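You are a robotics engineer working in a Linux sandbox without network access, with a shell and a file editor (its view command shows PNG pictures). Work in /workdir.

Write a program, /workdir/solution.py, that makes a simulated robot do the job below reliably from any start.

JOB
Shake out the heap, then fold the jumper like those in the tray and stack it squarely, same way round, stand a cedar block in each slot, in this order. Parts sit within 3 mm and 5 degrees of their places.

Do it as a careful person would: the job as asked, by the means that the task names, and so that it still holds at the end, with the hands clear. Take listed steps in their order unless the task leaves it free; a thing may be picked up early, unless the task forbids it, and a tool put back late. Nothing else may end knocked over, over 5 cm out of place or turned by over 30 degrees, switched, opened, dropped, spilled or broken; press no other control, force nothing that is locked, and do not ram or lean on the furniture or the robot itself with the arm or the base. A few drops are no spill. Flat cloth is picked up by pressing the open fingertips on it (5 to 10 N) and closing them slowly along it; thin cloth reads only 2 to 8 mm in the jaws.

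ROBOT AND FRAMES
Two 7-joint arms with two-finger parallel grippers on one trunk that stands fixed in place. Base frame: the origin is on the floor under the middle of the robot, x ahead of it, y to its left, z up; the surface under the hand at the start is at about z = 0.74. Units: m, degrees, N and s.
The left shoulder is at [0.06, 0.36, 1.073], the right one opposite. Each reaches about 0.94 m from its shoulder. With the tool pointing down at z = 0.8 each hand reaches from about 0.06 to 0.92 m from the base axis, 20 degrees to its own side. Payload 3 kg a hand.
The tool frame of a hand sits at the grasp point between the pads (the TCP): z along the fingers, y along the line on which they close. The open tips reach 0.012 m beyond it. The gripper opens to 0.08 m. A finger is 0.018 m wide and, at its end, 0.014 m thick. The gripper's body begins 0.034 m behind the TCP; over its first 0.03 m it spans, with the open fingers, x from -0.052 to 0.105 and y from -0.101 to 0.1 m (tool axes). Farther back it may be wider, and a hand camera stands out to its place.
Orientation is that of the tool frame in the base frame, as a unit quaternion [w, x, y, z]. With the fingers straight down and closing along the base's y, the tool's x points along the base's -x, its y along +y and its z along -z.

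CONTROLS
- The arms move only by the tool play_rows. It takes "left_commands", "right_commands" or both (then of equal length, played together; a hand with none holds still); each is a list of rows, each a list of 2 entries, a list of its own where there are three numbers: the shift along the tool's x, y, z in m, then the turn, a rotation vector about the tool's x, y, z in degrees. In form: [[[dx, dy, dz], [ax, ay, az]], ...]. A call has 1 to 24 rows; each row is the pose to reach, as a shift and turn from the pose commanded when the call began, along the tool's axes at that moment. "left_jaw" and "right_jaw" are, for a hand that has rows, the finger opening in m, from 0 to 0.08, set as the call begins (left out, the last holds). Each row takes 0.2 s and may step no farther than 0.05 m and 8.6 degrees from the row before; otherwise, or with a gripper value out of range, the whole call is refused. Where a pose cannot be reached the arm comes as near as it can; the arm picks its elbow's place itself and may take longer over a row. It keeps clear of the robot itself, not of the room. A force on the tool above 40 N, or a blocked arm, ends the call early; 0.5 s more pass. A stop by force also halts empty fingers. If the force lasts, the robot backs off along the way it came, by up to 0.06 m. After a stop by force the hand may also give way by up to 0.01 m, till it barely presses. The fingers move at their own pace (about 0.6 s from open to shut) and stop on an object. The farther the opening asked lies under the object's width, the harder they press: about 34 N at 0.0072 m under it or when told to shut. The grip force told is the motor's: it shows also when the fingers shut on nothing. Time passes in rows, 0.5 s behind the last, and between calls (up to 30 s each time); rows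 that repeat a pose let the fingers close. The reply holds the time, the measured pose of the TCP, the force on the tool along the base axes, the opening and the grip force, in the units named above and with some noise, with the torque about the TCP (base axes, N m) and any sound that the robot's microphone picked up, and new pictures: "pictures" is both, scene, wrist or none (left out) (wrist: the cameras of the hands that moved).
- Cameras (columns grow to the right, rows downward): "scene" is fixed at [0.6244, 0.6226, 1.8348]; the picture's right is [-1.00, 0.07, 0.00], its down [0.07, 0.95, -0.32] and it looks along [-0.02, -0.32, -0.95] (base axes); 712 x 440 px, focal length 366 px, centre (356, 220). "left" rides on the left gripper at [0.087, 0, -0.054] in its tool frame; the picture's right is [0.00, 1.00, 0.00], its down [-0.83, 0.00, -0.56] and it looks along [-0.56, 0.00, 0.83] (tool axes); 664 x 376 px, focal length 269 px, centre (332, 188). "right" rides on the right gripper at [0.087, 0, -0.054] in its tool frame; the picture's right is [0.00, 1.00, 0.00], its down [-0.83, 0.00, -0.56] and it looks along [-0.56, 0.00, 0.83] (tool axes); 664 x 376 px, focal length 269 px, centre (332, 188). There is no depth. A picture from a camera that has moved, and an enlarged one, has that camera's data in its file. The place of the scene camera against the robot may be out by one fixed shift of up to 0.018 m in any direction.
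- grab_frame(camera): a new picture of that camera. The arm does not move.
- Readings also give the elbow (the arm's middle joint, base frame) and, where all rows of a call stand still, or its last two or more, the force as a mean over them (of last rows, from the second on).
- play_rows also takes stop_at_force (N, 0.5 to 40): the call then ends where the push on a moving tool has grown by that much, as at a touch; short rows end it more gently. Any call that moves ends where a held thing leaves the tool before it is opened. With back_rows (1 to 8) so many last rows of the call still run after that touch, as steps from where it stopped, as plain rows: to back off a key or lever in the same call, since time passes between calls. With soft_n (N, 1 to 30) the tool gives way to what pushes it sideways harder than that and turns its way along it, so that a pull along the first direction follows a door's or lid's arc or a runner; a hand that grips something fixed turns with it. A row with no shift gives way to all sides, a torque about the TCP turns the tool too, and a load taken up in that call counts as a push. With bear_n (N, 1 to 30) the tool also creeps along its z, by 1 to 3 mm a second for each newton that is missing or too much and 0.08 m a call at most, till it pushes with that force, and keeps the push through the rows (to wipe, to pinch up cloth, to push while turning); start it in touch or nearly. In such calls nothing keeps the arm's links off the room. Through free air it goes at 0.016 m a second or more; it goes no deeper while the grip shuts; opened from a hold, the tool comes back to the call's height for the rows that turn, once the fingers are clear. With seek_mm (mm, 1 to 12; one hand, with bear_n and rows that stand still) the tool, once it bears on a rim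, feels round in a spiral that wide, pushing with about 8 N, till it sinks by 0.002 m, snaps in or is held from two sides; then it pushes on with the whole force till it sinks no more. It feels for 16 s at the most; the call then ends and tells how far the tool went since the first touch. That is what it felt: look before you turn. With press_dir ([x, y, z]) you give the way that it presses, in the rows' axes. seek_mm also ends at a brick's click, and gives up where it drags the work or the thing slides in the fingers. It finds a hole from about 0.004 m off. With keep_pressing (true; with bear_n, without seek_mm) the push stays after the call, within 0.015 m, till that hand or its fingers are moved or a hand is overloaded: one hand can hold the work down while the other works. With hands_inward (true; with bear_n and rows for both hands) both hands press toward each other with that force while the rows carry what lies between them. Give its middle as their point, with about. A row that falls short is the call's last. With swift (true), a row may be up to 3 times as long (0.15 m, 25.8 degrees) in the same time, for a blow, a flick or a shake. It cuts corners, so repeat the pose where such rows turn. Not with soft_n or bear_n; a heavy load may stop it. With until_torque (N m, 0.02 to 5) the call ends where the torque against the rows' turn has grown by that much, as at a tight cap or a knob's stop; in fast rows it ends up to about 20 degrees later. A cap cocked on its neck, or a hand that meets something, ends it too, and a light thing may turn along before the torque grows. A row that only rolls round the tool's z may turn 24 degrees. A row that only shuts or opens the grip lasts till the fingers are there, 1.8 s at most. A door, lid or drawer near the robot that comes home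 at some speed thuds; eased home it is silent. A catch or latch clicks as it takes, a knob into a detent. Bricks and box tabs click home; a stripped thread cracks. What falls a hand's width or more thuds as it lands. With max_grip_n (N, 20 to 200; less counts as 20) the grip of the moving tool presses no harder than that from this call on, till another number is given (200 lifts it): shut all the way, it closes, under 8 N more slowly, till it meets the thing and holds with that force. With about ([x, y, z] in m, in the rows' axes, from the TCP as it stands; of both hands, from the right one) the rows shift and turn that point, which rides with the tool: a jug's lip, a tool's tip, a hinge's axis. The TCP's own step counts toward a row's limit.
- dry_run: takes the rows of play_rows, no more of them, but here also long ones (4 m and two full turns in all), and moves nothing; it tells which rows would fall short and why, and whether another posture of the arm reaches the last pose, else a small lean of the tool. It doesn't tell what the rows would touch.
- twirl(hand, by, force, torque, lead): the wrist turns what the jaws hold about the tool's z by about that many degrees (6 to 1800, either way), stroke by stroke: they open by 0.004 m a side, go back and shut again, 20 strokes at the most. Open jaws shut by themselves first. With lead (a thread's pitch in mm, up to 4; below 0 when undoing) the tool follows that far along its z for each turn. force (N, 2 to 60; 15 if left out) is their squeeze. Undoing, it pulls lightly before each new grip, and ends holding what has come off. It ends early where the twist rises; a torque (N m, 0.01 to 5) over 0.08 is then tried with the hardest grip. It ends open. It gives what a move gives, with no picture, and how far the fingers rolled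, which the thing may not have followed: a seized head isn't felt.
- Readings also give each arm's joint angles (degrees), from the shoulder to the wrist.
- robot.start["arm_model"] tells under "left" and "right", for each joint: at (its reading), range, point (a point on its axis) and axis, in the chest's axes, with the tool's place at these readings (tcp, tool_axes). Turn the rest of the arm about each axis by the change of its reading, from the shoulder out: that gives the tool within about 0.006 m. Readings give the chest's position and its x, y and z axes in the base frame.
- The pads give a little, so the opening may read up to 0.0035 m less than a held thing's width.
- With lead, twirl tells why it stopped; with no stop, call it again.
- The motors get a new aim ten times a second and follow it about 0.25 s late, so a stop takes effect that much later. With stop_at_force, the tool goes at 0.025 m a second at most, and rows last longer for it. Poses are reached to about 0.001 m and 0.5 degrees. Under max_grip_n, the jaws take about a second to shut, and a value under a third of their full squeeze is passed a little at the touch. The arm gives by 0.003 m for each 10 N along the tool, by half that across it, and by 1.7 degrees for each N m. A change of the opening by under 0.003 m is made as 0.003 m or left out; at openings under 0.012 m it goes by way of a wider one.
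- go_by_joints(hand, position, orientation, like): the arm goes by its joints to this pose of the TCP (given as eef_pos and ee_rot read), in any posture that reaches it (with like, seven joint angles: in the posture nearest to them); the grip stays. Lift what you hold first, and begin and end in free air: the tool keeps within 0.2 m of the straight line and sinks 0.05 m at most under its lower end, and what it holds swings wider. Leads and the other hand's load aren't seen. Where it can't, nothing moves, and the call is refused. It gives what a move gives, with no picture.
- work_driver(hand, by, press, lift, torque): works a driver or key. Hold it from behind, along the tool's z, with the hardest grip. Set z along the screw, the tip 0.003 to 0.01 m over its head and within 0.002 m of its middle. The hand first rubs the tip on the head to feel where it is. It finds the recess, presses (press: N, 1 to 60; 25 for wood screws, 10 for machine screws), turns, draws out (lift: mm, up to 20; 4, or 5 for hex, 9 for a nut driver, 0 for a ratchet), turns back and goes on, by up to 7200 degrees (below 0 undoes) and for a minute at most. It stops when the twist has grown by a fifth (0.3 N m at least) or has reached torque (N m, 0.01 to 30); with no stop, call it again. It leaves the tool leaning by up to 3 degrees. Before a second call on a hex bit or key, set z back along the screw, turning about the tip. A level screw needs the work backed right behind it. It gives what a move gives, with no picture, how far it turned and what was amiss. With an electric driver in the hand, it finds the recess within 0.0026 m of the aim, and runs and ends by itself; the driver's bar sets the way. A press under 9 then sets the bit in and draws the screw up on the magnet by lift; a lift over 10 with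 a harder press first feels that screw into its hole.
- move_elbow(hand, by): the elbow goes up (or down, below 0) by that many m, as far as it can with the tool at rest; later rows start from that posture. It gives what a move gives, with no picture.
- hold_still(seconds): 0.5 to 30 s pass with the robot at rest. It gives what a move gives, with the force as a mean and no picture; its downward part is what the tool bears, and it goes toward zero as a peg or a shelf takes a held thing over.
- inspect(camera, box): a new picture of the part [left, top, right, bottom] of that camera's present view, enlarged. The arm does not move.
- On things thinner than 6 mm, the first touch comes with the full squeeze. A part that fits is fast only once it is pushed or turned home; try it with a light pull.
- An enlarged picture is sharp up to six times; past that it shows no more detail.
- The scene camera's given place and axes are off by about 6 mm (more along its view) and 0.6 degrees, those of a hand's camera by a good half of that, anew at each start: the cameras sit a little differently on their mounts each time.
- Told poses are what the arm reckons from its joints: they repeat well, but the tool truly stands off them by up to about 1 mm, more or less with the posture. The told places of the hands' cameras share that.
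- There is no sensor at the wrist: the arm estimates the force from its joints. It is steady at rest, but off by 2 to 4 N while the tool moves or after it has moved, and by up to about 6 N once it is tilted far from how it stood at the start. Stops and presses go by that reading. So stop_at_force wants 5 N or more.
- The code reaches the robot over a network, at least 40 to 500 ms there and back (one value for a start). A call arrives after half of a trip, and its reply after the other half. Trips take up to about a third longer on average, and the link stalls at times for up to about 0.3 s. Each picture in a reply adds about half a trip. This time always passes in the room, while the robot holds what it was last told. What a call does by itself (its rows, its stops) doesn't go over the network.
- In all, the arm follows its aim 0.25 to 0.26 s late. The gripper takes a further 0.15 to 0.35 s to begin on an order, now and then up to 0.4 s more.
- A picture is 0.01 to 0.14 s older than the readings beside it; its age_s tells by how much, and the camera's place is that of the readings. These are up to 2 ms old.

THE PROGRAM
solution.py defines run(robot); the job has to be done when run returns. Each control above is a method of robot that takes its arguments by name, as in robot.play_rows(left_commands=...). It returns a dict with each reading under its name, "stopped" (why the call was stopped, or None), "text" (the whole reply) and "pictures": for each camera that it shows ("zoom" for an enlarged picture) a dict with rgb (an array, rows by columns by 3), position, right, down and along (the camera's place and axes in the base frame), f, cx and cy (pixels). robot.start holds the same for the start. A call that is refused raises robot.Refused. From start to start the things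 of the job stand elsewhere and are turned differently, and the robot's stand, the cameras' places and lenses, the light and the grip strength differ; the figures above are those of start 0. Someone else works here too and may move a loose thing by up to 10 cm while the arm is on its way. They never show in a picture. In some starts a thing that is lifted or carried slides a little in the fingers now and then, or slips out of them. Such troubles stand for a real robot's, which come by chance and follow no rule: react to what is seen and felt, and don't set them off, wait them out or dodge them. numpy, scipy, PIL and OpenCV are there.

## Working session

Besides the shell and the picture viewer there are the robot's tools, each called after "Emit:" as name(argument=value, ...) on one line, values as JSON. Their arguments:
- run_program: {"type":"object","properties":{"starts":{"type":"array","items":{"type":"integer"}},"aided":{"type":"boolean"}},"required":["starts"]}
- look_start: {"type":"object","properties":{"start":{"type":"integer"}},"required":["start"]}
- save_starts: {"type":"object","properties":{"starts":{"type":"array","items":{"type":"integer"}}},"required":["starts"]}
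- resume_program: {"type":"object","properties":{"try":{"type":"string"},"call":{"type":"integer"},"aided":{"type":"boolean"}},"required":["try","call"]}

Start 0 reads:
t: 0.0
left_eef_pos: [0.5299, 0.3812, 1.0906]
left_ee_rot: [0.0, 0.0, 1.0, 0.0]
left_ft_force: [0.0, 0.0, 0.0]
left_moment: [0.0, 0.0, 0.0]
left_width: 0.08
left_grip_force: 0.1
left_joint angles: [-2.6, -14.0, 0.0, 131.2, 0.0, 62.9, -2.5]
left_elbow: [0.063, 0.3599, 1.4002]
right_eef_pos: [0.5455, -0.1085, 1.0173]
right_ee_rot: [-0.001, -0.001, 1.0, -0.001]
right_ft_force: [0.0, 0.0, 0.0]
right_moment: [0.0, 0.0, 0.0]
right_width: 0.08
right_grip_force: 0.2
right_joint angles: [22.6, 3.2, 4.8, 122.9, -0.3, 54.1, 27.6]
right_elbow: [0.1501, -0.3152, 1.3839]
chest position: [-0.0, -0.0002, 1.073]
chest axes: [[1.0, 0.0004, 0.0], [-0.0004, 1.0, 0.0], [0.0, 0.0, 1.0]]
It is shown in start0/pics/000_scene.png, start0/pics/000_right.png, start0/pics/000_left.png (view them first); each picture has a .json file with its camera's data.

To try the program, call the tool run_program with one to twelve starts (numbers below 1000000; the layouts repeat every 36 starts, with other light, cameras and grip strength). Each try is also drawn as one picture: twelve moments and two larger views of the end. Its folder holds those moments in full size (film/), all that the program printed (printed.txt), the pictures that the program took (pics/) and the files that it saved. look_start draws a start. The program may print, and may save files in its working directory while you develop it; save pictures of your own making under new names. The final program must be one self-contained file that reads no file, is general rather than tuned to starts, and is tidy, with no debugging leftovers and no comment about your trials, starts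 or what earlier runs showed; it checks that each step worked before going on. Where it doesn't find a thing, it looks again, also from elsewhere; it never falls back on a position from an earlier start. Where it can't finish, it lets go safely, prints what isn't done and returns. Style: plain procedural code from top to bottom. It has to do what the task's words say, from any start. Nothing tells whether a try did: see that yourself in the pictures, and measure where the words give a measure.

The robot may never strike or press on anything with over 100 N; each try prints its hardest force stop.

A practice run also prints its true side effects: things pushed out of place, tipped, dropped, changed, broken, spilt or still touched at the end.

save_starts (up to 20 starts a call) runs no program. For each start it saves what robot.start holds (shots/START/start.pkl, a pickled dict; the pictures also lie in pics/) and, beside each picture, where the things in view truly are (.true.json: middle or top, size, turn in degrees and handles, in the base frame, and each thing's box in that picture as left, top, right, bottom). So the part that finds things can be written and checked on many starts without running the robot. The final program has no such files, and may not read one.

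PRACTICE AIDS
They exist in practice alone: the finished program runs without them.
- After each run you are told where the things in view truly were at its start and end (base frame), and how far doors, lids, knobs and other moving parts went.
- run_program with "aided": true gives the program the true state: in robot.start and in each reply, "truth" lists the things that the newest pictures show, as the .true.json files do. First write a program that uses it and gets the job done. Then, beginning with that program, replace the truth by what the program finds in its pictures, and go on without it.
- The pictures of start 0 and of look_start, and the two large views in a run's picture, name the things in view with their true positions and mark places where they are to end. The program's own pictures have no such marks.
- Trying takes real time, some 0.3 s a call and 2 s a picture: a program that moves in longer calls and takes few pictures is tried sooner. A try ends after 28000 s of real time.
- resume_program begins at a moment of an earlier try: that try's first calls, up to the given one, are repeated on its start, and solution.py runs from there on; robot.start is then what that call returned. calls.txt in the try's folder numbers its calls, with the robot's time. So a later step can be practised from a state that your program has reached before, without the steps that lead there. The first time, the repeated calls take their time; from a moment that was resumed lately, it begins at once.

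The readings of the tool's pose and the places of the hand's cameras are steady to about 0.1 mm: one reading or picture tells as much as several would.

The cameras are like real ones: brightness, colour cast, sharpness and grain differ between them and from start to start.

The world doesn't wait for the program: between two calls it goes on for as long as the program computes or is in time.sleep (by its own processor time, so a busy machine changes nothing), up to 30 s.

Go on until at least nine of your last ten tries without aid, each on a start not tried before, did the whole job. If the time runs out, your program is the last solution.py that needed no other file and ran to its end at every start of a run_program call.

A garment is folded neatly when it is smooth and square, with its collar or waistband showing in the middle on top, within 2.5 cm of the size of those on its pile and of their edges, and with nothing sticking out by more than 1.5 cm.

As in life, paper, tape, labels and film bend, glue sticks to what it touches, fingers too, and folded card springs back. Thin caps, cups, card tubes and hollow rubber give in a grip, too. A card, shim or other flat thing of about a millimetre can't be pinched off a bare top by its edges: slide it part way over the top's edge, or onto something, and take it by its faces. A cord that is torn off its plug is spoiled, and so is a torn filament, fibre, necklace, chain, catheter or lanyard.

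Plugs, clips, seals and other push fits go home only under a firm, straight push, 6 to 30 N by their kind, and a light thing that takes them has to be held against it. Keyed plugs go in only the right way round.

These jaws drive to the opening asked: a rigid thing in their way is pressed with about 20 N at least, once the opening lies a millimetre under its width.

```bash
cd /workdir; ls -laR . | head -50; cat start0/pics/*.json; nproc; free -g; python3 -c "import cv2, scipy, numpy; print(cv2.__version__, scipy.__version__, numpy.__version__)"
```

```text
.:
total 16
drwxr-xr-x  4 agent agent 4096 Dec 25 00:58 .
drwxr-xr-x 22 root  root  4096 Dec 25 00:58 ..
drwxr-xr-x  2 agent agent 4096 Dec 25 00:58 pics
drwxr-xr-x  3 agent agent 4096 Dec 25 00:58 start0

./pics:
total 8
drwxr-xr-x 2 agent agent 4096 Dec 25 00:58 .
drwxr-xr-x 4 agent agent 4096 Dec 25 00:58 ..

./start0:
total 12
drwxr-xr-x 3 agent agent 4096 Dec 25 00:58 .
drwxr-xr-x 4 agent agent 4096 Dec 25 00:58 ..
drwxr-xr-x 2 agent agent 4096 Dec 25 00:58 pics

./start0/pics:
total 1184
drwxr-xr-x 2 agent agent   4096 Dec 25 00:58 .
drwxr-xr-x 3 agent agent   4096 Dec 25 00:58 ..
-rw-r--r-- 1 agent agent    194 Jan  1  1970 000_left.json
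-rw-r--r-- 1 agent agent 344901 Jan  1  1970 000_left.png
-rw-r--r-- 1 agent agent    197 Jan  1  1970 000_right.json
-rw-r--r-- 1 agent agent 341165 Jan  1  1970 000_right.png
-rw-r--r-- 1 agent agent    198 Jan  1  1970 000_scene.json
-rw-r--r-- 1 agent agent 498904 Jan  1  1970 000_scene.png
{"position": [0.443, 0.3812, 1.1449], "right": [-0.0009, 1.0, 0.0007], "down": [0.8268, 0.0003, 0.5625], "along": [0.5625, 0.0012, -0.8268], "f": 269.3, "cx": 332.0, "cy": 188.0, "age_s": 0.036}{"position": [0.4599, -0.1089, 1.0703], "right": [-0.0017, 1.0, -0.0005], "down": [0.8276, 0.0017, 0.5613], "along": [0.5613, 0.0005, -0.8276], "f": 269.3, "cx": 332.0, "cy": 188.0, "age_s": 0.034}{"position": [0.6244, 0.6226, 1.8348], "right": [-0.9973, 0.0736, 0.0], "down": [0.0698, 0.9451, -0.3192], "along": [-0.0235, -0.3184, -0.9477], "f": 365.8, "cx": 356.0, "cy": 220.0, "age_s": 0.044}2
               total        used        free      shared  buff/cache   available
Mem:               3           0           3           0           0           3
Swap:              0           0           0
4.12.0 1.16.1 2.3.5
```

View /workdir/start0/pics/000_scene.png

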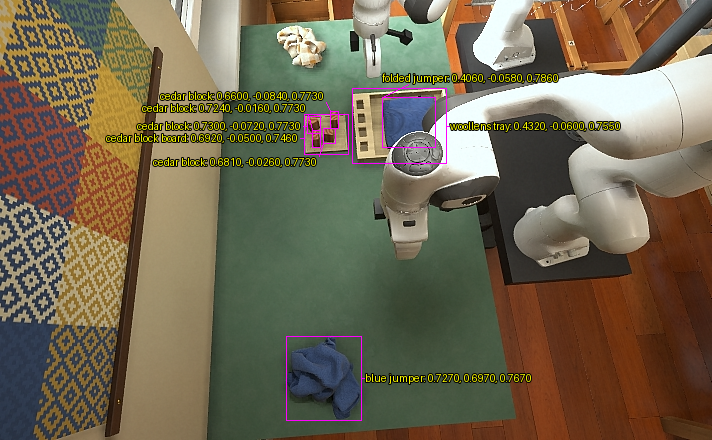

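View /workdir/start0/pics/000_right.png

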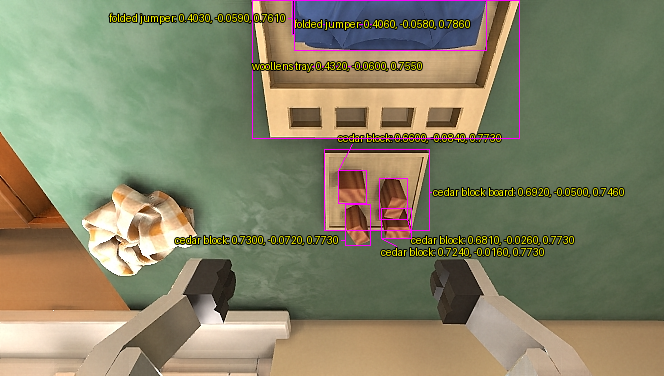

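View /workdir/start0/pics/000_left.png

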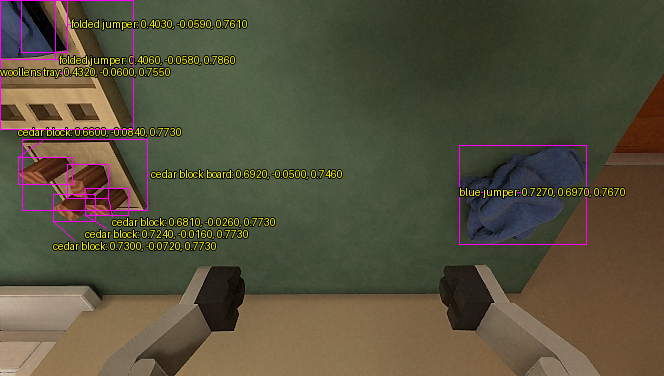

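Emit:
save_starts(starts=[0,1,2,3,4,5,6,7,8,9,10,11,12,13,14,15,16,17,18,19])

```text
shots/0: start.pkl, pics/000_scene.true.json, pics/000_right.true.json, pics/000_left.true.json
shots/1: start.pkl, pics/000_scene.true.json, pics/000_right.true.json, pics/000_left.true.json
shots/2: start.pkl, pics/000_scene.true.json, pics/000_right.true.json, pics/000_left.true.json
shots/3: start.pkl, pics/000_scene.true.json, pics/000_right.true.json, pics/000_left.true.json
shots/4: start.pkl, pics/000_scene.true.json, pics/000_right.true.json, pics/000_left.true.json
shots/5: start.pkl, pics/000_scene.true.json, pics/000_right.true.json, pics/000_left.true.json
shots/6: start.pkl, pics/000_scene.true.json, pics/000_right.true.json, pics/000_left.true.json
shots/7: start.pkl, pics/000_scene.true.json, pics/000_right.true.json, pics/000_left.true.json
shots/8: start.pkl, pics/000_scene.true.json, pics/000_right.true.json, pics/000_left.true.json
shots/9: start.pkl, pics/000_scene.true.json, pics/000_right.true.json, pics/000_left.true.json
shots/10: start.pkl, pics/000_scene.true.json, pics/000_right.true.json, pics/000_left.true.json
shots/11: start.pkl, pics/000_scene.true.json, pics/000_right.true.json, pics/000_left.true.json
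shots/12: start.pkl, pics/000_scene.true.json, pics/000_right.true.json, pics/000_left.true.json
shots/13: start.pkl, pics/000_scene.true.json, pics/000_right.true.json, pics/000_left.true.json
shots/14: start.pkl, pics/000_scene.true.json, pics/000_right.true.json, pics/000_left.true.json
shots/15: start.pkl, pics/000_scene.true.json, pics/000_right.true.json, pics/000_left.true.json
shots/16: start.pkl, pics/000_scene.true.json, pics/000_right.true.json, pics/000_left.true.json
shots/17: start.pkl, pics/000_scene.true.json, pics/000_right.true.json, pics/000_left.true.json
shots/18: start.pkl, pics/000_scene.true.json, pics/000_right.true.json, pics/000_left.true.json
shots/19: start.pkl, pics/000_scene.true.json, pics/000_right.true.json, pics/000_left.true.json
```

Emit:
save_starts(starts=[20,21,22,23,24,25,26,27,28,29,30,31,32,33,34,35])

```text
shots/20: start.pkl, pics/000_scene.true.json, pics/000_right.true.json, pics/000_left.true.json
shots/21: start.pkl, pics/000_scene.true.json, pics/000_right.true.json, pics/000_left.true.json
shots/22: start.pkl, pics/000_scene.true.json, pics/000_right.true.json, pics/000_left.true.json
shots/23: start.pkl, pics/000_scene.true.json, pics/000_right.true.json, pics/000_left.true.json
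shots/24: start.pkl, pics/000_scene.true.json, pics/000_right.true.json, pics/000_left.true.json
shots/25: start.pkl, pics/000_scene.true.json, pics/000_right.true.json, pics/000_left.true.json
shots/26: start.pkl, pics/000_scene.true.json, pics/000_right.true.json, pics/000_left.true.json
shots/27: start.pkl, pics/000_scene.true.json, pics/000_right.true.json, pics/000_left.true.json
shots/28: start.pkl, pics/000_scene.true.json, pics/000_right.true.json, pics/000_left.true.json
shots/29: start.pkl, pics/000_scene.true.json, pics/000_right.true.json, pics/000_left.true.json
shots/30: start.pkl, pics/000_scene.true.json, pics/000_right.true.json, pics/000_left.true.json
shots/31: start.pkl, pics/000_scene.true.json, pics/000_right.true.json, pics/000_left.true.json
shots/32: start.pkl, pics/000_scene.true.json, pics/000_right.true.json, pics/000_left.true.json
shots/33: start.pkl, pics/000_scene.true.json, pics/000_right.true.json, pics/000_left.true.json
shots/34: start.pkl, pics/000_scene.true.json, pics/000_right.true.json, pics/000_left.true.json
shots/35: start.pkl, pics/000_scene.true.json, pics/000_right.true.json, pics/000_left.true.json
```

```bash
cd /workdir; ls shots/0 shots/0/pics; cat shots/0/pics/000_scene.true.json; echo; python3 -c "
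import pickle
d=pickle.load(open('shots/0/start.pkl','rb'))
for k,v in d.items():
    if k=='pictures':
        for c,p in v.items(): print(c,{a:(b if a!='rgb' else b.shape) for a,b in p.items()})
    else: print(k,v)
"; pip list 2>/dev/null
```

```text
shots/0:
pics
start.pkl

shots/0/pics:
000_left.json
000_left.png
000_left.true.json
000_right.json
000_right.png
000_right.true.json
000_scene.json
000_scene.png
000_scene.true.json
{"time_s": 0.0, "things": [{"name": "blue jumper", "centre": [0.727, 0.697, 0.767], "corners": [[0.637, 0.766, 0.75], [0.702, 0.607, 0.743], [0.837, 0.716, 0.742], [0.7, 0.816, 0.745]], "top_z": 0.83, "own_corners": [[0.707, 0.607, 0.742], [0.67, 0.812, 0.744], [0.732, 0.75, 0.744], [0.781, 0.69, 0.741]], "lies_open": 0.19, "neck": [0.665, 0.693, 0.742], "box": [286, 336, 361, 420]}, {"name": "cedar block", "centre": [0.681, -0.026, 0.773], "size": [0.034, 0.022, 0.05], "yaw": -12.0, "tilt": 0, "foot_top_z": [0.748, 0.798], "box": [323, 128, 335, 143]}, {"name": "cedar block", "centre": [0.724, -0.016, 0.773], "size": [0.034, 0.022, 0.05], "yaw": -90.0, "tilt": 0, "foot_top_z": [0.748, 0.798], "box": [312, 130, 320, 147]}, {"name": "cedar block", "centre": [0.66, -0.084, 0.773], "size": [0.034, 0.022, 0.05], "yaw": -90.0, "tilt": 0, "foot_top_z": [0.748, 0.798], "box": [330, 111, 338, 128]}, {"name": "cedar block", "centre": [0.73, -0.072, 0.773], "size": [0.034, 0.022, 0.05], "yaw": -151.0, "tilt": 0, "foot_top_z": [0.748, 0.798], "box": [307, 116, 320, 133]}, {"name": "folded jumper", "centre": [0.406, -0.058, 0.786], "size": [0.184, 0.183, 0.026], "yaw": -89.0, "tilt": 0, "foot_top_z": [0.774, 0.799], "box": [382, 97, 435, 147]}, {"name": "woollens tray", "centre": [0.432, -0.06, 0.755], "size": [0.25, 0.32, 0.03], "yaw": -90.0, "tilt": 0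, "foot_top_z": [0.74, 0.77], "box": [352, 88, 446, 163]}, {"name": "folded jumper", "centre": [0.403, -0.059, 0.761], "size": [0.184, 0.183, 0.026], "yaw": -91.0, "tilt": 0, "foot_top_z": [0.747, 0.775]}, {"name": "cedar block board", "centre": [0.692, -0.05, 0.746], "size": [0.14, 0.14, 0.012], "yaw": -90.0, "tilt": 0, "foot_top_z": [0.74, 0.752], "box": [304, 114, 348, 154]}]}
stopped None
text t: 0.0
left_eef_pos: [0.5299, 0.3812, 1.0906]
left_ee_rot: [0.0, 0.0, 1.0, 0.0]
left_ft_force: [0.0, 0.0, 0.0]
left_moment: [0.0, 0.0, 0.0]
left_width: 0.08
left_grip_force: 0.1
left_joint angles: [-2.6, -14.0, 0.0, 131.2, 0.0, 62.9, -2.5]
left_elbow: [0.063, 0.3599, 1.4002]
right_eef_pos: [0.5455, -0.1085, 1.0173]
right_ee_rot: [-0.001, -0.001, 1.0, -0.001]
right_ft_force: [0.0, 0.0, 0.0]
right_moment: [0.0, 0.0, 0.0]
right_width: 0.08
right_grip_force: 0.2
right_joint angles: [22.6, 3.2, 4.8, 122.9, -0.3, 54.1, 27.6]
right_elbow: [0.1501, -0.3152, 1.3839]
chest position: [-0.0, -0.0002, 1.073]
chest axes: [[1.0, 0.0004, 0.0], [-0.0004, 1.0, 0.0], [0.0, 0.0, 1.0]]
t 0.0
left_eef_pos [0.5299, 0.3812, 1.0906]
left_ee_rot [0.0, 0.0, 1.0, 0.0]
left_ft_force [0.0, 0.0, 0.0]
left_moment [0.0, 0.0, 0.0]
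left_width 0.08
left_grip_force 0.1
left_joint angles [-2.6, -14.0, 0.0, 131.2, 0.0, 62.9, -2.5]
left_elbow [0.063, 0.3599, 1.4002]
right_eef_pos [0.5455, -0.1085, 1.0173]
right_ee_rot [-0.001, -0.001, 1.0, -0.001]
right_ft_force [0.0, 0.0, 0.0]
right_moment [0.0, 0.0, 0.0]
right_width 0.08
right_grip_force 0.2
right_joint angles [22.6, 3.2, 4.8, 122.9, -0.3, 54.1, 27.6]
right_elbow [0.1501, -0.3152, 1.3839]
chest position [-0.0, -0.0002, 1.073]
chest axes [[1.0, 0.0004, 0.0], [-0.0004, 1.0, 0.0], [0.0, 0.0, 1.0]]
scene {'position': array([0.6244, 0.6226, 1.8348]), 'right': array([-0.9973,  0.0736,  0.    ]), 'down': array([ 0.0698,  0.9451, -0.3192]), 'along': array([-0.0235, -0.3184, -0.9477]), 'f': 365.8, 'cx': 356.0, 'cy': 220.0, 'age_s': 0.044, 'rgb': (440, 712, 3)}
right {'position': array([ 0.4599, -0.1089,  1.0703]), 'right': array([-1.7e-03,  1.0e+00, -5.0e-04]), 'down': array([0.8276, 0.0017, 0.5613]), 'along': array([ 5.613e-01,  5.000e-04, -8.276e-01]), 'f': 269.3, 'cx': 332.0, 'cy': 188.0, 'age_s': 0.034, 'rgb': (376, 664, 3)}
left {'position': array([0.443 , 0.3812, 1.1449]), 'right': array([-9.e-04,  1.e+00,  7.e-04]), 'down': array([8.268e-01, 3.000e-04, 5.625e-01]), 'along': array([ 0.5625,  0.0012, -0.8268]), 'f': 269.3, 'cx': 332.0, 'cy': 188.0, 'age_s': 0.036, 'rgb': (376, 664, 3)}
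arm_model {'left': {'at': [-2.57, -14.04, 0.03, 131.19, 0.0, 62.87, -2.54], 'range': [[-164.0, 164.0], [-99.0, 99.0], [-164.0, 164.0], [6.0, 174.0], [-164.0, 164.0], [-33.0, 179.0], [-209.0, 119.0]], 'point': [[0.06, 0.36, 0.0], [0.06, 0.36, 0.0], [-0.0166, 0.3566, 0.3066], [0.0634, 0.3601, 0.3266], [0.4423, 0.3769, 0.2247], [0.4423, 0.3769, 0.2247], [0.5302, 0.3808, 0.1177]], 'axis': [[0.0, 0.0, -1.0], [-0.0449, 0.999, 0.0], [0.2423, 0.0109, -0.9701], [-0.0443, 0.999, 0.0001], [-0.8889, -0.0395, 0.4564], [-0.0443, 0.999, 0.0001], [0.0005, -0.0001, 1.0]], 'slides': [False, False, False, False, False, False, False], 'tcp': [0.5302, 0.3808, 0.0177], 'tool_axes': [[-1.0, 0.0, 0.0005], [0.0, 1.0, 0.0001], [-0.0005, 0.0001, -1.0]]}, 'right': {'at': [22.61, 3.23, 4.81, 122.85, -0.35, 54.07, 27.59], 'range': [[-164.0, 164.0], [-99.0, 99.0], [-164.0, 164.0], [6.0, 174.0], [-164.0, 164.0], [-33.0, 179.0], [-209.0, 119.0]], 'point': [[0.06, -0.36, 0.0], [0.06, -0.36, 0.0], [0.0764, -0.3532, 0.3155], [0.1495, -0.3152, 0.3109], [0.4678, -0.1493, 0.1515], [0.4678, -0.1493, 0.1515], [0.5456, -0.1086, 0.0443]], 'axis': [[0.0, 0.0, 1.0], [-0.3845, 0.9231, 0.0], [0.052, 0.0216, 0.9984], [-0.4604, 0.8877, 0.0047], [0.7163, 0.3746, -0.5887], [-0.4636, 0.8861, -0.0002], [-0.0019, -0.0012, -1.0]], 'slides': [False, False, False, False, False, False, False], 'tcp': [0.5454, -0.1087, -0.0557], 'tool_axes': [[-1.0, -0.0005, 0.0019], [-0.0005, 1.0, -0.0012], [-0.0019, -0.0012, -1.0]]}}
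```

```bash
cd /workdir; mkdir -p dev view; cat > dev/mont.py <<'E'
import sys, cv2, numpy as np
def mont(files, cols, out, scale=1.0, labels=None):
    ims=[cv2.imread(f) if isinstance(f,str) else f for f in files]
    ims=[cv2.resize(i,None,fx=scale,fy=scale,interpolation=cv2.INTER_AREA if scale<1 else cv2.INTER_CUBIC) for i in ims]
    h=max(i.shape[0] for i in ims); w=max(i.shape[1] for i in ims)
    rows=(len(ims)+cols-1)//cols
    M=np.zeros((rows*h,cols*w,3),np.uint8)
    for k,i in enumerate(ims):
        r,c=divmod(k,cols); M[r*h:r*h+i.shape[0],c*w:c*w+i.shape[1]]=i
        t=labels[k] if labels else (files[k] if isinstance(files[k],str) else str(k))
        cv2.putText(M,str(t)[-40:],(c*w+4,r*h+14),0,0.45,(0,0,0),3);cv2.putText(M,str(t)[-40:],(c*w+4,r*h+14),0,0.45,(0,255,255),1)
    cv2.imwrite(out,M)
if __name__=='__main__':
    mont(sys.argv[4:],int(sys.argv[2]),sys.argv[1],float(sys.argv[3]))
E
python3 dev/mont.py view/a.png 3 0.9 $(for i in $(seq 0 11); do echo shots/$i/pics/000_scene.png; done)
python3 dev/mont.py view/b.png 3 0.9 $(for i in $(seq 12 23); do echo shots/$i/pics/000_scene.png; done)
python3 dev/mont.py view/c.png 3 0.9 $(for i in $(seq 24 35); do echo shots/$i/pics/000_scene.png; done)
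python3 - <<'E'
import json,pickle,numpy as np
for s in range(36):
    d=pickle.load(open(f'shots/{s}/start.pkl','rb'))
    T={}
    for c in ['scene','left','right']:
        for t in json.load(open(f'shots/{s}/pics/000_{c}.true.json'))['things']:
            T[(t['name'],tuple(t['centre']))]=t
    print(s,'L',d['left_eef_pos'],'R',d['right_eef_pos'],'cam',d['pictures']['scene']['position'],d['pictures']['scene']['f'], d['chest position'])
    nb=0
    for (n,c),t in T.items():
        if n=='cedar block': nb+=1; sz=t['size']; continue
        print('    ',n,c,t.get('size'),t.get('yaw'),t.get('foot_top_z'),t.get('lies_open',''))
    print('     blocks',nb,sz)
E
```

```text
0 L [0.5299, 0.3812, 1.0906] R [0.5455, -0.1085, 1.0173] cam [0.6244 0.6226 1.8348] 365.8 [-0.0, -0.0002, 1.073]
     blue jumper (0.727, 0.697, 0.767) None None None 0.19
     folded jumper (0.406, -0.058, 0.786) [0.184, 0.183, 0.026] -89.0 [0.774, 0.799] 
     woollens tray (0.432, -0.06, 0.755) [0.25, 0.32, 0.03] -90.0 [0.74, 0.77] 
     folded jumper (0.403, -0.059, 0.761) [0.184, 0.183, 0.026] -91.0 [0.747, 0.775] 
     cedar block board (0.692, -0.05, 0.746) [0.14, 0.14, 0.012] -90.0 [0.74, 0.752] 
     blocks 4 [0.034, 0.022, 0.05]
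1 L [0.5646, 0.1162, 1.094] R [0.4678, -0.4174, 1.0826] cam [ 0.867  -0.1438  1.8137] 493.6 [-0.0001, -0.0001, 1.073]
     blue jumper (0.815, 0.338, 0.766) None None None 0.19
     folded jumper (0.456, -0.408, 0.786) [0.184, 0.183, 0.026] -89.0 [0.774, 0.799] 
     folded jumper (0.453, -0.409, 0.761) [0.184, 0.183, 0.026] -91.0 [0.747, 0.775] 
     woollens tray (0.482, -0.41, 0.755) [0.25, 0.32, 0.03] -90.0 [0.74, 0.77] 
     cedar block board (0.742, -0.4, 0.746) [0.14, 0.14, 0.012] -90.0 [0.74, 0.752] 
     blocks 4 [0.034, 0.022, 0.05]
2 L [0.6507, 0.034, 1.0126] R [0.5207, -0.4183, 1.1045] cam [0.3079 0.0694 1.8748] 557.9 [0.0001, -0.0001, 1.073]
     blue jumper (0.747, 0.297, 0.766) None None None 0.19
     folded jumper (0.406, -0.458, 0.786) [0.184, 0.183, 0.026] -89.0 [0.774, 0.799] 
     woollens tray (0.432, -0.46, 0.755) [0.25, 0.32, 0.03] -90.0 [0.74, 0.77] 
     folded jumper (0.403, -0.459, 0.761) [0.184, 0.183, 0.026] -91.0 [0.747, 0.775] 
     cedar block board (0.69, -0.452, 0.746) [0.14, 0.14, 0.012] -92.0 [0.74, 0.752] 
     blocks 4 [0.034, 0.022, 0.05]
3 L [0.649, 0.1246, 1.078] R [0.5161, -0.2952, 1.0112] cam [0.553  0.2954 1.8394] 363.1 [0.0, -0.0002, 1.0731]
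     blue jumper (0.766, 0.387, 0.766) None None None 0.19
     folded jumper (0.406, -0.358, 0.786) [0.184, 0.183, 0.026] -89.0 [0.774, 0.799] 
     woollens tray (0.432, -0.36, 0.755) [0.25, 0.32, 0.03] -90.0 [0.74, 0.77] 
     folded jumper (0.403, -0.359, 0.761) [0.184, 0.183, 0.026] -91.0 [0.747, 0.775] 
     cedar block board (0.692, -0.35, 0.746) [0.14, 0.14, 0.012] -90.0 [0.74, 0.752] 
     blocks 4 [0.034, 0.022, 0.05]
4 L [0.5718, 0.033, 1.099] R [0.5232, -0.3662, 1.0784] cam [0.4879 0.0829 1.8837] 460.9 [-0.0, 0.0001, 1.073]
     blue jumper (0.776, 0.318, 0.766) None None None 0.18
     folded jumper (0.456, -0.408, 0.786) [0.184, 0.183, 0.026] -89.0 [0.774, 0.799] 
     folded jumper (0.453, -0.409, 0.761) [0.184, 0.183, 0.026] -91.0 [0.747, 0.775] 
     woollens tray (0.482, -0.41, 0.755) [0.25, 0.32, 0.03] -90.0 [0.74, 0.77] 
     cedar block board (0.742, -0.397, 0.746) [0.14, 0.14, 0.012] -81.0 [0.74, 0.752] 
     blocks 4 [0.034, 0.022, 0.05]
5 L [0.4785, 0.0799, 1.0105] R [0.3082, -0.6986, 1.0033] cam [ 0.385  -0.0105  1.9799] 456.0 [0.0001, 0.0001, 1.073]
     blue jumper (0.746, 0.373, 0.766) None None None 0.19
     folded jumper (0.406, -0.358, 0.786) [0.184, 0.183, 0.026] -89.0 [0.774, 0.799] 
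     folded jumper (0.403, -0.359, 0.761) [0.184, 0.183, 0.026] -91.0 [0.747, 0.775] 
     woollens tray (0.432, -0.36, 0.755) [0.25, 0.32, 0.03] -90.0 [0.74, 0.77] 
     blocks 4 [0.034, 0.022, 0.05]
6 L [0.5246, 0.031, 1.063] R [0.4523, -0.4221, 1.0532] cam [ 0.6917 -0.0883  1.8917] 423.5 [-0.0001, -0.0001, 1.073]
     blue jumper (0.741, 0.3, 0.766) None None None 0.19
     folded jumper (0.406, -0.458, 0.786) [0.184, 0.183, 0.026] -89.0 [0.774, 0.799] 
     folded jumper (0.403, -0.459, 0.761) [0.184, 0.183, 0.026] -91.0 [0.747, 0.775] 
     woollens tray (0.432, -0.46, 0.755) [0.25, 0.32, 0.03] -90.0 [0.74, 0.77] 
     cedar block board (0.692, -0.45, 0.746) [0.14, 0.14, 0.012] -90.0 [0.74, 0.752] 
     blocks 4 [0.034, 0.022, 0.05]
7 L [0.4076, 0.0499, 1.0807] R [0.4029, -0.3192, 1.0983] cam [0.5656 0.1427 1.8697] 344.7 [0.0, 0.0, 1.0729]
     blue jumper (0.8, 0.309, 0.766) None None None 0.19
     folded jumper (0.456, -0.408, 0.786) [0.184, 0.183, 0.026] -89.0 [0.774, 0.799] 
     folded jumper (0.453, -0.409, 0.761) [0.184, 0.183, 0.026] -91.0 [0.747, 0.775] 
     woollens tray (0.482, -0.41, 0.755) [0.25, 0.32, 0.03] -90.0 [0.74, 0.77] 
     blocks 4 [0.034, 0.022, 0.05]
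8 L [0.6551, 0.0463, 1.0789] R [0.4584, -0.4681, 1.008] cam [0.5289 0.0808 1.8807] 342.2 [-0.0001, -0.0001, 1.073]
     blue jumper (0.811, 0.274, 0.766) None None None 0.19
     folded jumper (0.406, -0.458, 0.786) [0.184, 0.183, 0.026] -89.0 [0.774, 0.799] 
     folded jumper (0.403, -0.459, 0.761) [0.184, 0.183, 0.026] -91.0 [0.747, 0.775] 
     woollens tray (0.432, -0.46, 0.755) [0.25, 0.32, 0.03] -90.0 [0.74, 0.77] 
     cedar block board (0.692, -0.45, 0.746) [0.14, 0.14, 0.012] -90.0 [0.74, 0.752] 
     blocks 4 [0.034, 0.022, 0.05]
9 L [0.6094, 0.1242, 1.0238] R [0.5706, -0.3405, 1.025] cam [0.863  0.22   1.8548] 423.6 [0.0, 0.0001, 1.0731]
     blue jumper (0.706, 0.379, 0.766) None None None 0.19
     folded jumper (0.406, -0.358, 0.786) [0.184, 0.183, 0.026] -89.0 [0.774, 0.799] 
     woollens tray (0.432, -0.36, 0.755) [0.25, 0.32, 0.03] -90.0 [0.74, 0.77] 
     cedar block board (0.692, -0.35, 0.746) [0.14, 0.14, 0.012] -90.0 [0.74, 0.752] 
     folded jumper (0.403, -0.359, 0.761) [0.184, 0.183, 0.026] -91.0 [0.747, 0.775] 
     blocks 4 [0.034, 0.022, 0.05]
10 L [0.5085, 0.104, 1.0966] R [0.5577, -0.3836, 1.0806] cam [0.6261 0.1367 1.8733] 339.0 [0.0, -0.0001, 1.0729]
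     blue jumper (0.74, 0.416, 0.766) None None None 0.19
     folded jumper (0.406, -0.358, 0.786) [0.184, 0.183, 0.026] -89.0 [0.774, 0.799] 
     woollens tray (0.432, -0.36, 0.755) [0.25, 0.32, 0.03] -90.0 [0.74, 0.77] 
     folded jumper (0.403, -0.359, 0.761) [0.184, 0.183, 0.026] -91.0 [0.747, 0.775] 
     cedar block board (0.692, -0.35, 0.746) [0.14, 0.14, 0.012] -90.0 [0.74, 0.752] 
     blocks 4 [0.034, 0.022, 0.05]
11 L [0.4072, 0.0528, 1.0929] R [0.2578, -0.7302, 1.0686] cam [ 0.6809 -0.4626  1.9473] 438.7 [-0.0, 0.0, 1.0729]
     blue jumper (0.809, 0.288, 0.766) None None None 0.19
     folded jumper (0.406, -0.458, 0.786) [0.184, 0.183, 0.026] -89.0 [0.774, 0.799] 
     folded jumper (0.403, -0.459, 0.761) [0.184, 0.183, 0.026] -91.0 [0.747, 0.775] 
     blocks 4 [0.034, 0.022, 0.05]
12 L [0.6727, 0.1461, 1.0052] R [0.6227, -0.2925, 1.0716] cam [0.5526 0.3848 1.8255] 365.1 [-0.0, -0.0, 1.073]
     blue jumper (0.765, 0.439, 0.766) None None None 0.19
     cedar block board (0.692, -0.3, 0.746) [0.14, 0.14, 0.012] -90.0 [0.74, 0.752] 
     folded jumper (0.406, -0.308, 0.786) [0.184, 0.183, 0.026] -89.0 [0.774, 0.799] 
     woollens tray (0.432, -0.31, 0.755) [0.25, 0.32, 0.03] -90.0 [0.74, 0.77] 
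     folded jumper (0.403, -0.309, 0.761) [0.184, 0.183, 0.026] -91.0 [0.747, 0.775] 
     blocks 4 [0.034, 0.022, 0.05]
13 L [0.555, 0.1474, 1.0524] R [0.5395, -0.3209, 1.0268] cam [0.7427 0.0937 1.8719] 366.8 [-0.0, -0.0001, 1.0731]
     blue jumper (0.782, 0.411, 0.766) None None None 0.19
     folded jumper (0.506, -0.358, 0.786) [0.184, 0.183, 0.026] -89.0 [0.774, 0.799] 
     folded jumper (0.503, -0.359, 0.761) [0.184, 0.183, 0.026] -91.0 [0.747, 0.775] 
     woollens tray (0.532, -0.36, 0.755) [0.25, 0.32, 0.03] -90.0 [0.74, 0.77] 
     cedar block board (0.792, -0.35, 0.746) [0.14, 0.14, 0.012] -90.0 [0.74, 0.752] 
     blocks 4 [0.034, 0.022, 0.05]
14 L [0.518, 0.0208, 1.0078] R [0.5099, -0.3979, 1.0318] cam [0.5572 0.012  1.9071] 331.5 [-0.0001, -0.0, 1.0729]
     blue jumper (0.699, 0.28, 0.766) None None None 0.19
     folded jumper (0.406, -0.458, 0.786) [0.184, 0.183, 0.026] -89.0 [0.774, 0.799] 
     woollens tray (0.432, -0.46, 0.755) [0.25, 0.32, 0.03] -90.0 [0.74, 0.77] 
     folded jumper (0.403, -0.459, 0.761) [0.184, 0.183, 0.026] -91.0 [0.747, 0.775] 
     cedar block board (0.692, -0.45, 0.746) [0.14, 0.14, 0.012] -90.0 [0.74, 0.752] 
     blocks 4 [0.034, 0.022, 0.05]
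15 L [0.5653, 0.2124, 1.0325] R [0.6066, -0.3423, 1.0497] cam [0.4097 0.1529 1.893 ] 552.1 [-0.0001, -0.0002, 1.073]
     blue jumper (0.781, 0.499, 0.766) None None None 0.18
     cedar block board (0.692, -0.25, 0.746) [0.14, 0.14, 0.012] -90.0 [0.74, 0.752] 
     folded jumper (0.406, -0.258, 0.786) [0.184, 0.183, 0.026] -89.0 [0.774, 0.799] 
     woollens tray (0.432, -0.26, 0.755) [0.25, 0.32, 0.03] -90.0 [0.74, 0.77] 
     folded jumper (0.403, -0.259, 0.761) [0.184, 0.183, 0.026] -91.0 [0.747, 0.775] 
     towel (0.761, -0.612, 0.76) None None None 0.17
     blocks 4 [0.034, 0.022, 0.05]
16 L [0.4071, 0.0527, 1.0831] R [0.3864, -0.3916, 1.1071] cam [ 0.7903 -0.1827  1.8259] 488.1 [0.0, 0.0002, 1.0729]
     blue jumper (0.778, 0.293, 0.766) None None None 0.19
     folded jumper (0.406, -0.458, 0.786) [0.184, 0.183, 0.026] -89.0 [0.774, 0.799] 
     folded jumper (0.403, -0.459, 0.761) [0.184, 0.183, 0.026] -91.0 [0.747, 0.775] 
     woollens tray (0.432, -0.46, 0.755) [0.25, 0.32, 0.03] -90.0 [0.74, 0.77] 
     blocks 4 [0.034, 0.022, 0.05]
17 L [0.5957, 0.2102, 1.0638] R [0.5852, -0.3716, 1.0617] cam [0.4024 0.2985 1.8391] 453.7 [-0.0001, -0.0, 1.0732]
     blue jumper (0.83, 0.41, 0.766) None None None 0.19
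     folded jumper (0.456, -0.308, 0.786) [0.184, 0.183, 0.026] -89.0 [0.774, 0.799] 
     woollens tray (0.482, -0.31, 0.755) [0.25, 0.32, 0.03] -90.0 [0.74, 0.77] 
     folded jumper (0.453, -0.309, 0.761) [0.184, 0.183, 0.026] -91.0 [0.747, 0.775] 
     cedar block board (0.742, -0.3, 0.746) [0.14, 0.14, 0.012] -90.0 [0.74, 0.752] 
     blocks 4 [0.034, 0.022, 0.05]
18 L [0.4083, -0.0416, 1.087] R [0.2106, -0.7519, 1.0727] cam [ 0.6006 -0.6113  1.9067] 394.6 [-0.0, -0.0001, 1.0729]
     blue jumper (0.769, 0.168, 0.766) None None None 0.18
     folded jumper (0.406, -0.558, 0.786) [0.184, 0.183, 0.026] -89.0 [0.774, 0.799] 
     folded jumper (0.403, -0.559, 0.761) [0.184, 0.183, 0.026] -91.0 [0.747, 0.775] 
     woollens tray (0.432, -0.56, 0.755) [0.25, 0.32, 0.03] -90.0 [0.74, 0.77] 
     blocks 4 [0.034, 0.022, 0.05]
19 L [0.5189, 0.1997, 1.1013] R [0.5153, -0.3195, 1.0589] cam [0.4522 0.0172 1.8742] 413.2 [-0.0, 0.0001, 1.073]
     blue jumper (0.789, 0.419, 0.766) None None None 0.19
     folded jumper (0.456, -0.308, 0.786) [0.184, 0.183, 0.026] -89.0 [0.774, 0.799] 
     folded jumper (0.453, -0.309, 0.761) [0.184, 0.183, 0.026] -91.0 [0.747, 0.775] 
     woollens tray (0.482, -0.31, 0.755) [0.25, 0.32, 0.03] -90.0 [0.74, 0.77] 
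     cedar block board (0.742, -0.3, 0.746) [0.14, 0.14, 0.012] -90.0 [0.74, 0.752] 
     blocks 4 [0.034, 0.022, 0.05]
20 L [0.4837, 0.0371, 1.0226] R [0.4764, -0.4346, 1.0213] cam [0.5551 0.0097 1.8885] 325.2 [0.0001, -0.0001, 1.0729]
     blue jumper (0.728, 0.232, 0.766) None None None 0.19
     folded jumper (0.356, -0.458, 0.786) [0.184, 0.183, 0.026] -89.0 [0.774, 0.799] 
     woollens tray (0.382, -0.46, 0.755) [0.25, 0.32, 0.03] -90.0 [0.74, 0.77] 
     folded jumper (0.353, -0.459, 0.761) [0.184, 0.183, 0.026] -91.0 [0.747, 0.775] 
     cedar block board (0.642, -0.45, 0.746) [0.14, 0.14, 0.012] -90.0 [0.74, 0.752] 
     blocks 4 [0.034, 0.022, 0.05]
21 L [0.5326, -0.0912, 1.002] R [0.1934, -0.7585, 0.9986] cam [ 0.4167 -0.0821  1.9071] 358.2 [0.0001, -0.0001, 1.0727]
     blue jumper (0.683, 0.062, 0.766) None None None 0.19
     folded jumper (0.356, -0.708, 0.786) [0.184, 0.183, 0.026] -89.0 [0.774, 0.799] 
     folded jumper (0.353, -0.709, 0.761) [0.184, 0.183, 0.026] -91.0 [0.747, 0.775] 
     woollens tray (0.382, -0.71, 0.755) [0.25, 0.32, 0.03] -90.0 [0.74, 0.77] 
     blocks 4 [0.034, 0.022, 0.05]
22 L [0.6271, 0.1546, 1.0329] R [0.3111, -0.6967, 1.0094] cam [0.2761 0.0852 1.9452] 604.4 [-0.0001, 0.0001, 1.0732]
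     blue jumper (0.829, 0.337, 0.767) None None None 0.19
     folded jumper (0.456, -0.358, 0.786) [0.184, 0.183, 0.026] -89.0 [0.774, 0.799] 
     folded jumper (0.453, -0.359, 0.761) [0.184, 0.183, 0.026] -91.0 [0.747, 0.775] 
     blocks 4 [0.034, 0.022, 0.05]
23 L [0.4048, 0.0663, 1.0998] R [0.5562, -0.3847, 1.0502] cam [0.6109 0.2595 1.8525] 350.6 [0.0001, -0.0, 1.0729]
     blue jumper (0.834, 0.387, 0.766) None None None 0.19
     folded jumper (0.456, -0.358, 0.786) [0.184, 0.183, 0.026] -89.0 [0.774, 0.799] 
     woollens tray (0.482, -0.36, 0.755) [0.25, 0.32, 0.03] -90.0 [0.74, 0.77] 
     folded jumper (0.453, -0.359, 0.761) [0.184, 0.183, 0.026] -91.0 [0.747, 0.775] 
     cedar block board (0.742, -0.35, 0.746) [0.14, 0.14, 0.012] -90.0 [0.74, 0.752] 
     blocks 4 [0.034, 0.022, 0.05]
24 L [0.5682, 0.1378, 1.0507] R [0.4464, -0.2977, 1.0904] cam [0.8498 0.1227 1.8267] 487.1 [0.0, -0.0001, 1.073]
     blue jumper (0.755, 0.438, 0.766) None None None 0.19
     folded jumper (0.456, -0.308, 0.786) [0.184, 0.183, 0.026] -89.0 [0.774, 0.799] 
     folded jumper (0.453, -0.309, 0.761) [0.184, 0.183, 0.026] -91.0 [0.747, 0.775] 
     woollens tray (0.482, -0.31, 0.755) [0.25, 0.32, 0.03] -90.0 [0.74, 0.77] 
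     blocks 4 [0.034, 0.022, 0.05]
25 L [0.6101, 0.2076, 1.0989] R [0.5316, -0.2621, 1.0205] cam [0.3266 0.2814 1.8414] 487.8 [-0.0001, -0.0001, 1.073]
     blue jumper (0.734, 0.403, 0.766) None None None 0.19
     folded jumper (0.406, -0.308, 0.786) [0.184, 0.183, 0.026] -89.0 [0.774, 0.799] 
     woollens tray (0.432, -0.31, 0.755) [0.25, 0.32, 0.03] -90.0 [0.74, 0.77] 
     folded jumper (0.403, -0.309, 0.761) [0.184, 0.183, 0.026] -91.0 [0.747, 0.775] 
     cedar block board (0.686, -0.299, 0.746) [0.14, 0.14, 0.012] -87.0 [0.74, 0.752] 
     blocks 4 [0.034, 0.022, 0.05]
26 L [0.5254, 0.1415, 1.0358] R [0.6203, -0.2595, 1.106] cam [0.1706 0.1781 1.8246] 554.8 [0.0001, -0.0001, 1.0729]
     blue jumper (0.706, 0.459, 0.766) None None None 0.19
     cedar block board (0.692, -0.25, 0.746) [0.14, 0.14, 0.012] -90.0 [0.74, 0.752] 
     folded jumper (0.406, -0.258, 0.786) [0.184, 0.183, 0.026] -89.0 [0.774, 0.799] 
     woollens tray (0.432, -0.26, 0.755) [0.25, 0.32, 0.03] -90.0 [0.74, 0.77] 
     folded jumper (0.403, -0.259, 0.761) [0.184, 0.183, 0.026] -91.0 [0.747, 0.775] 
     blocks 4 [0.034, 0.022, 0.05]
27 L [0.501, 0.1254, 1.0198] R [0.501, -0.3395, 1.0369] cam [0.6446 0.2623 2.21  ] 481.8 [-0.0001, -0.0001, 1.0729]
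     blue jumper (0.746, 0.379, 0.766) None None None 0.19
     folded jumper (0.456, -0.408, 0.786) [0.184, 0.183, 0.026] -89.0 [0.774, 0.799] 
     folded jumper (0.453, -0.409, 0.761) [0.184, 0.183, 0.026] -91.0 [0.747, 0.775] 
     woollens tray (0.482, -0.41, 0.755) [0.25, 0.32, 0.03] -90.0 [0.74, 0.77] 
     cedar block board (0.742, -0.4, 0.746) [0.14, 0.14, 0.012] -90.0 [0.74, 0.752] 
     blocks 4 [0.034, 0.022, 0.05]
28 L [0.5346, 0.0355, 0.9991] R [0.2221, -0.7473, 1.0187] cam [ 0.7533 -0.143   1.9304] 484.2 [0.0, -0.0, 1.0729]
     blue jumper (0.689, 0.27, 0.766) None None None 0.19
     folded jumper (0.356, -0.508, 0.786) [0.184, 0.183, 0.026] -89.0 [0.774, 0.799] 
     folded jumper (0.353, -0.509, 0.761) [0.184, 0.183, 0.026] -91.0 [0.747, 0.775] 
     woollens tray (0.382, -0.51, 0.755) [0.25, 0.32, 0.03] -90.0 [0.74, 0.77] 
     blocks 4 [0.034, 0.022, 0.05]
29 L [0.4055, 0.0637, 1.0764] R [0.4997, -0.348, 1.072] cam [0.8102 0.1308 1.8392] 413.4 [0.0001, -0.0, 1.0731]
     blue jumper (0.819, 0.412, 0.767) None None None 0.19
     folded jumper (0.406, -0.358, 0.786) [0.184, 0.183, 0.026] -89.0 [0.774, 0.799] 
     woollens tray (0.432, -0.36, 0.755) [0.25, 0.32, 0.03] -90.0 [0.74, 0.77] 
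     folded jumper (0.403, -0.359, 0.761) [0.184, 0.183, 0.026] -91.0 [0.747, 0.775] 
     cedar block board (0.69, -0.346, 0.746) [0.14, 0.14, 0.012] -94.0 [0.74, 0.752] 
     blocks 4 [0.034, 0.022, 0.05]
30 L [0.6002, -0.0182, 1.0193] R [0.4188, -0.5255, 1.0352] cam [0.6187 0.1228 1.8629] 309.9 [-0.0001, -0.0, 1.073]
     blue jumper (0.781, 0.185, 0.766) None None None 0.19
     folded jumper (0.406, -0.558, 0.786) [0.184, 0.183, 0.026] -89.0 [0.774, 0.799] 
     folded jumper (0.403, -0.559, 0.761) [0.184, 0.183, 0.026] -91.0 [0.747, 0.775] 
     woollens tray (0.432, -0.56, 0.755) [0.25, 0.32, 0.03] -90.0 [0.74, 0.77] 
     cedar block board (0.692, -0.55, 0.746) [0.14, 0.14, 0.012] -90.0 [0.74, 0.752] 
     blocks 4 [0.034, 0.022, 0.05]
31 L [0.4064, 0.0563, 1.0719] R [0.4536, -0.3368, 1.0957] cam [ 0.8687 -0.0392  1.8166] 545.3 [-0.0003, -0.0, 1.0731]
     blue jumper (0.739, 0.347, 0.767) None None None 0.19
     folded jumper (0.406, -0.408, 0.786) [0.184, 0.183, 0.026] -89.0 [0.774, 0.799] 
     folded jumper (0.403, -0.409, 0.761) [0.184, 0.183, 0.026] -91.0 [0.747, 0.775] 
     woollens tray (0.432, -0.41, 0.755) [0.25, 0.32, 0.03] -90.0 [0.74, 0.77] 
     cedar block board (0.692, -0.4, 0.746) [0.14, 0.14, 0.012] -90.0 [0.74, 0.752] 
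     blocks 4 [0.034, 0.022, 0.05]
32 L [0.5814, 0.1891, 1.0534] R [0.433, -0.2766, 1.1039] cam [0.5545 0.2181 1.8841] 345.1 [-0.0001, 0.0001, 1.0729]
     blue jumper (0.714, 0.443, 0.766) None None None 0.19
     folded jumper (0.406, -0.308, 0.786) [0.184, 0.183, 0.026] -89.0 [0.774, 0.799] 
     folded jumper (0.403, -0.309, 0.761) [0.184, 0.183, 0.026] -91.0 [0.747, 0.775] 
     woollens tray (0.432, -0.31, 0.755) [0.25, 0.32, 0.03] -90.0 [0.74, 0.77] 
     cedar block board (0.692, -0.3, 0.746) [0.14, 0.14, 0.012] -90.0 [0.74, 0.752] 
     blocks 4 [0.034, 0.022, 0.05]
33 L [0.5747, 0.1963, 1.0045] R [0.5386, -0.2523, 1.0876] cam [0.5277 0.2083 1.8783] 329.0 [0.0, -0.0, 1.0732]
     blue jumper (0.696, 0.497, 0.766) None None None 0.19
     folded jumper (0.406, -0.258, 0.786) [0.184, 0.183, 0.026] -89.0 [0.774, 0.799] 
     woollens tray (0.432, -0.26, 0.755) [0.25, 0.32, 0.03] -90.0 [0.74, 0.77] 
     folded jumper (0.403, -0.259, 0.761) [0.184, 0.183, 0.026] -91.0 [0.747, 0.775] 
     cedar block board (0.692, -0.246, 0.746) [0.14, 0.14, 0.012] -93.0 [0.74, 0.752] 
     blocks 4 [0.034, 0.022, 0.05]
34 L [0.5818, 0.2463, 1.0792] R [0.6483, -0.1675, 0.999] cam [0.612  0.494  2.2087] 503.0 [-0.0001, -0.0, 1.0731]
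     blue jumper (0.794, 0.602, 0.766) None None None 0.19
     cedar block board (0.692, -0.15, 0.746) [0.14, 0.14, 0.012] -90.0 [0.74, 0.752] 
     woollens tray (0.432, -0.16, 0.755) [0.25, 0.32, 0.03] -90.0 [0.74, 0.77] 
     folded jumper (0.406, -0.158, 0.786) [0.184, 0.183, 0.026] -89.0 [0.774, 0.799] 
     folded jumper (0.403, -0.159, 0.761) [0.184, 0.183, 0.026] -91.0 [0.747, 0.775] 
     towel (0.761, -0.512, 0.76) None None None 0.17
     blocks 4 [0.034, 0.022, 0.05]
35 L [0.5389, 0.0364, 1.0269] R [0.4356, -0.3747, 1.015] cam [ 0.6146 -0.0038  1.8908] 556.4 [0.0001, -0.0003, 1.0728]
     blue jumper (0.793, 0.321, 0.766) None None None 0.19
     folded jumper (0.456, -0.408, 0.786) [0.184, 0.183, 0.026] -89.0 [0.774, 0.799] 
     folded jumper (0.453, -0.409, 0.761) [0.184, 0.183, 0.026] -91.0 [0.747, 0.775] 
     woollens tray (0.482, -0.41, 0.755) [0.25, 0.32, 0.03] -90.0 [0.74, 0.77] 
     cedar block board (0.742, -0.4, 0.746) [0.14, 0.14, 0.012] -90.0 [0.74, 0.752] 
     blocks 4 [0.034, 0.022, 0.05]
```

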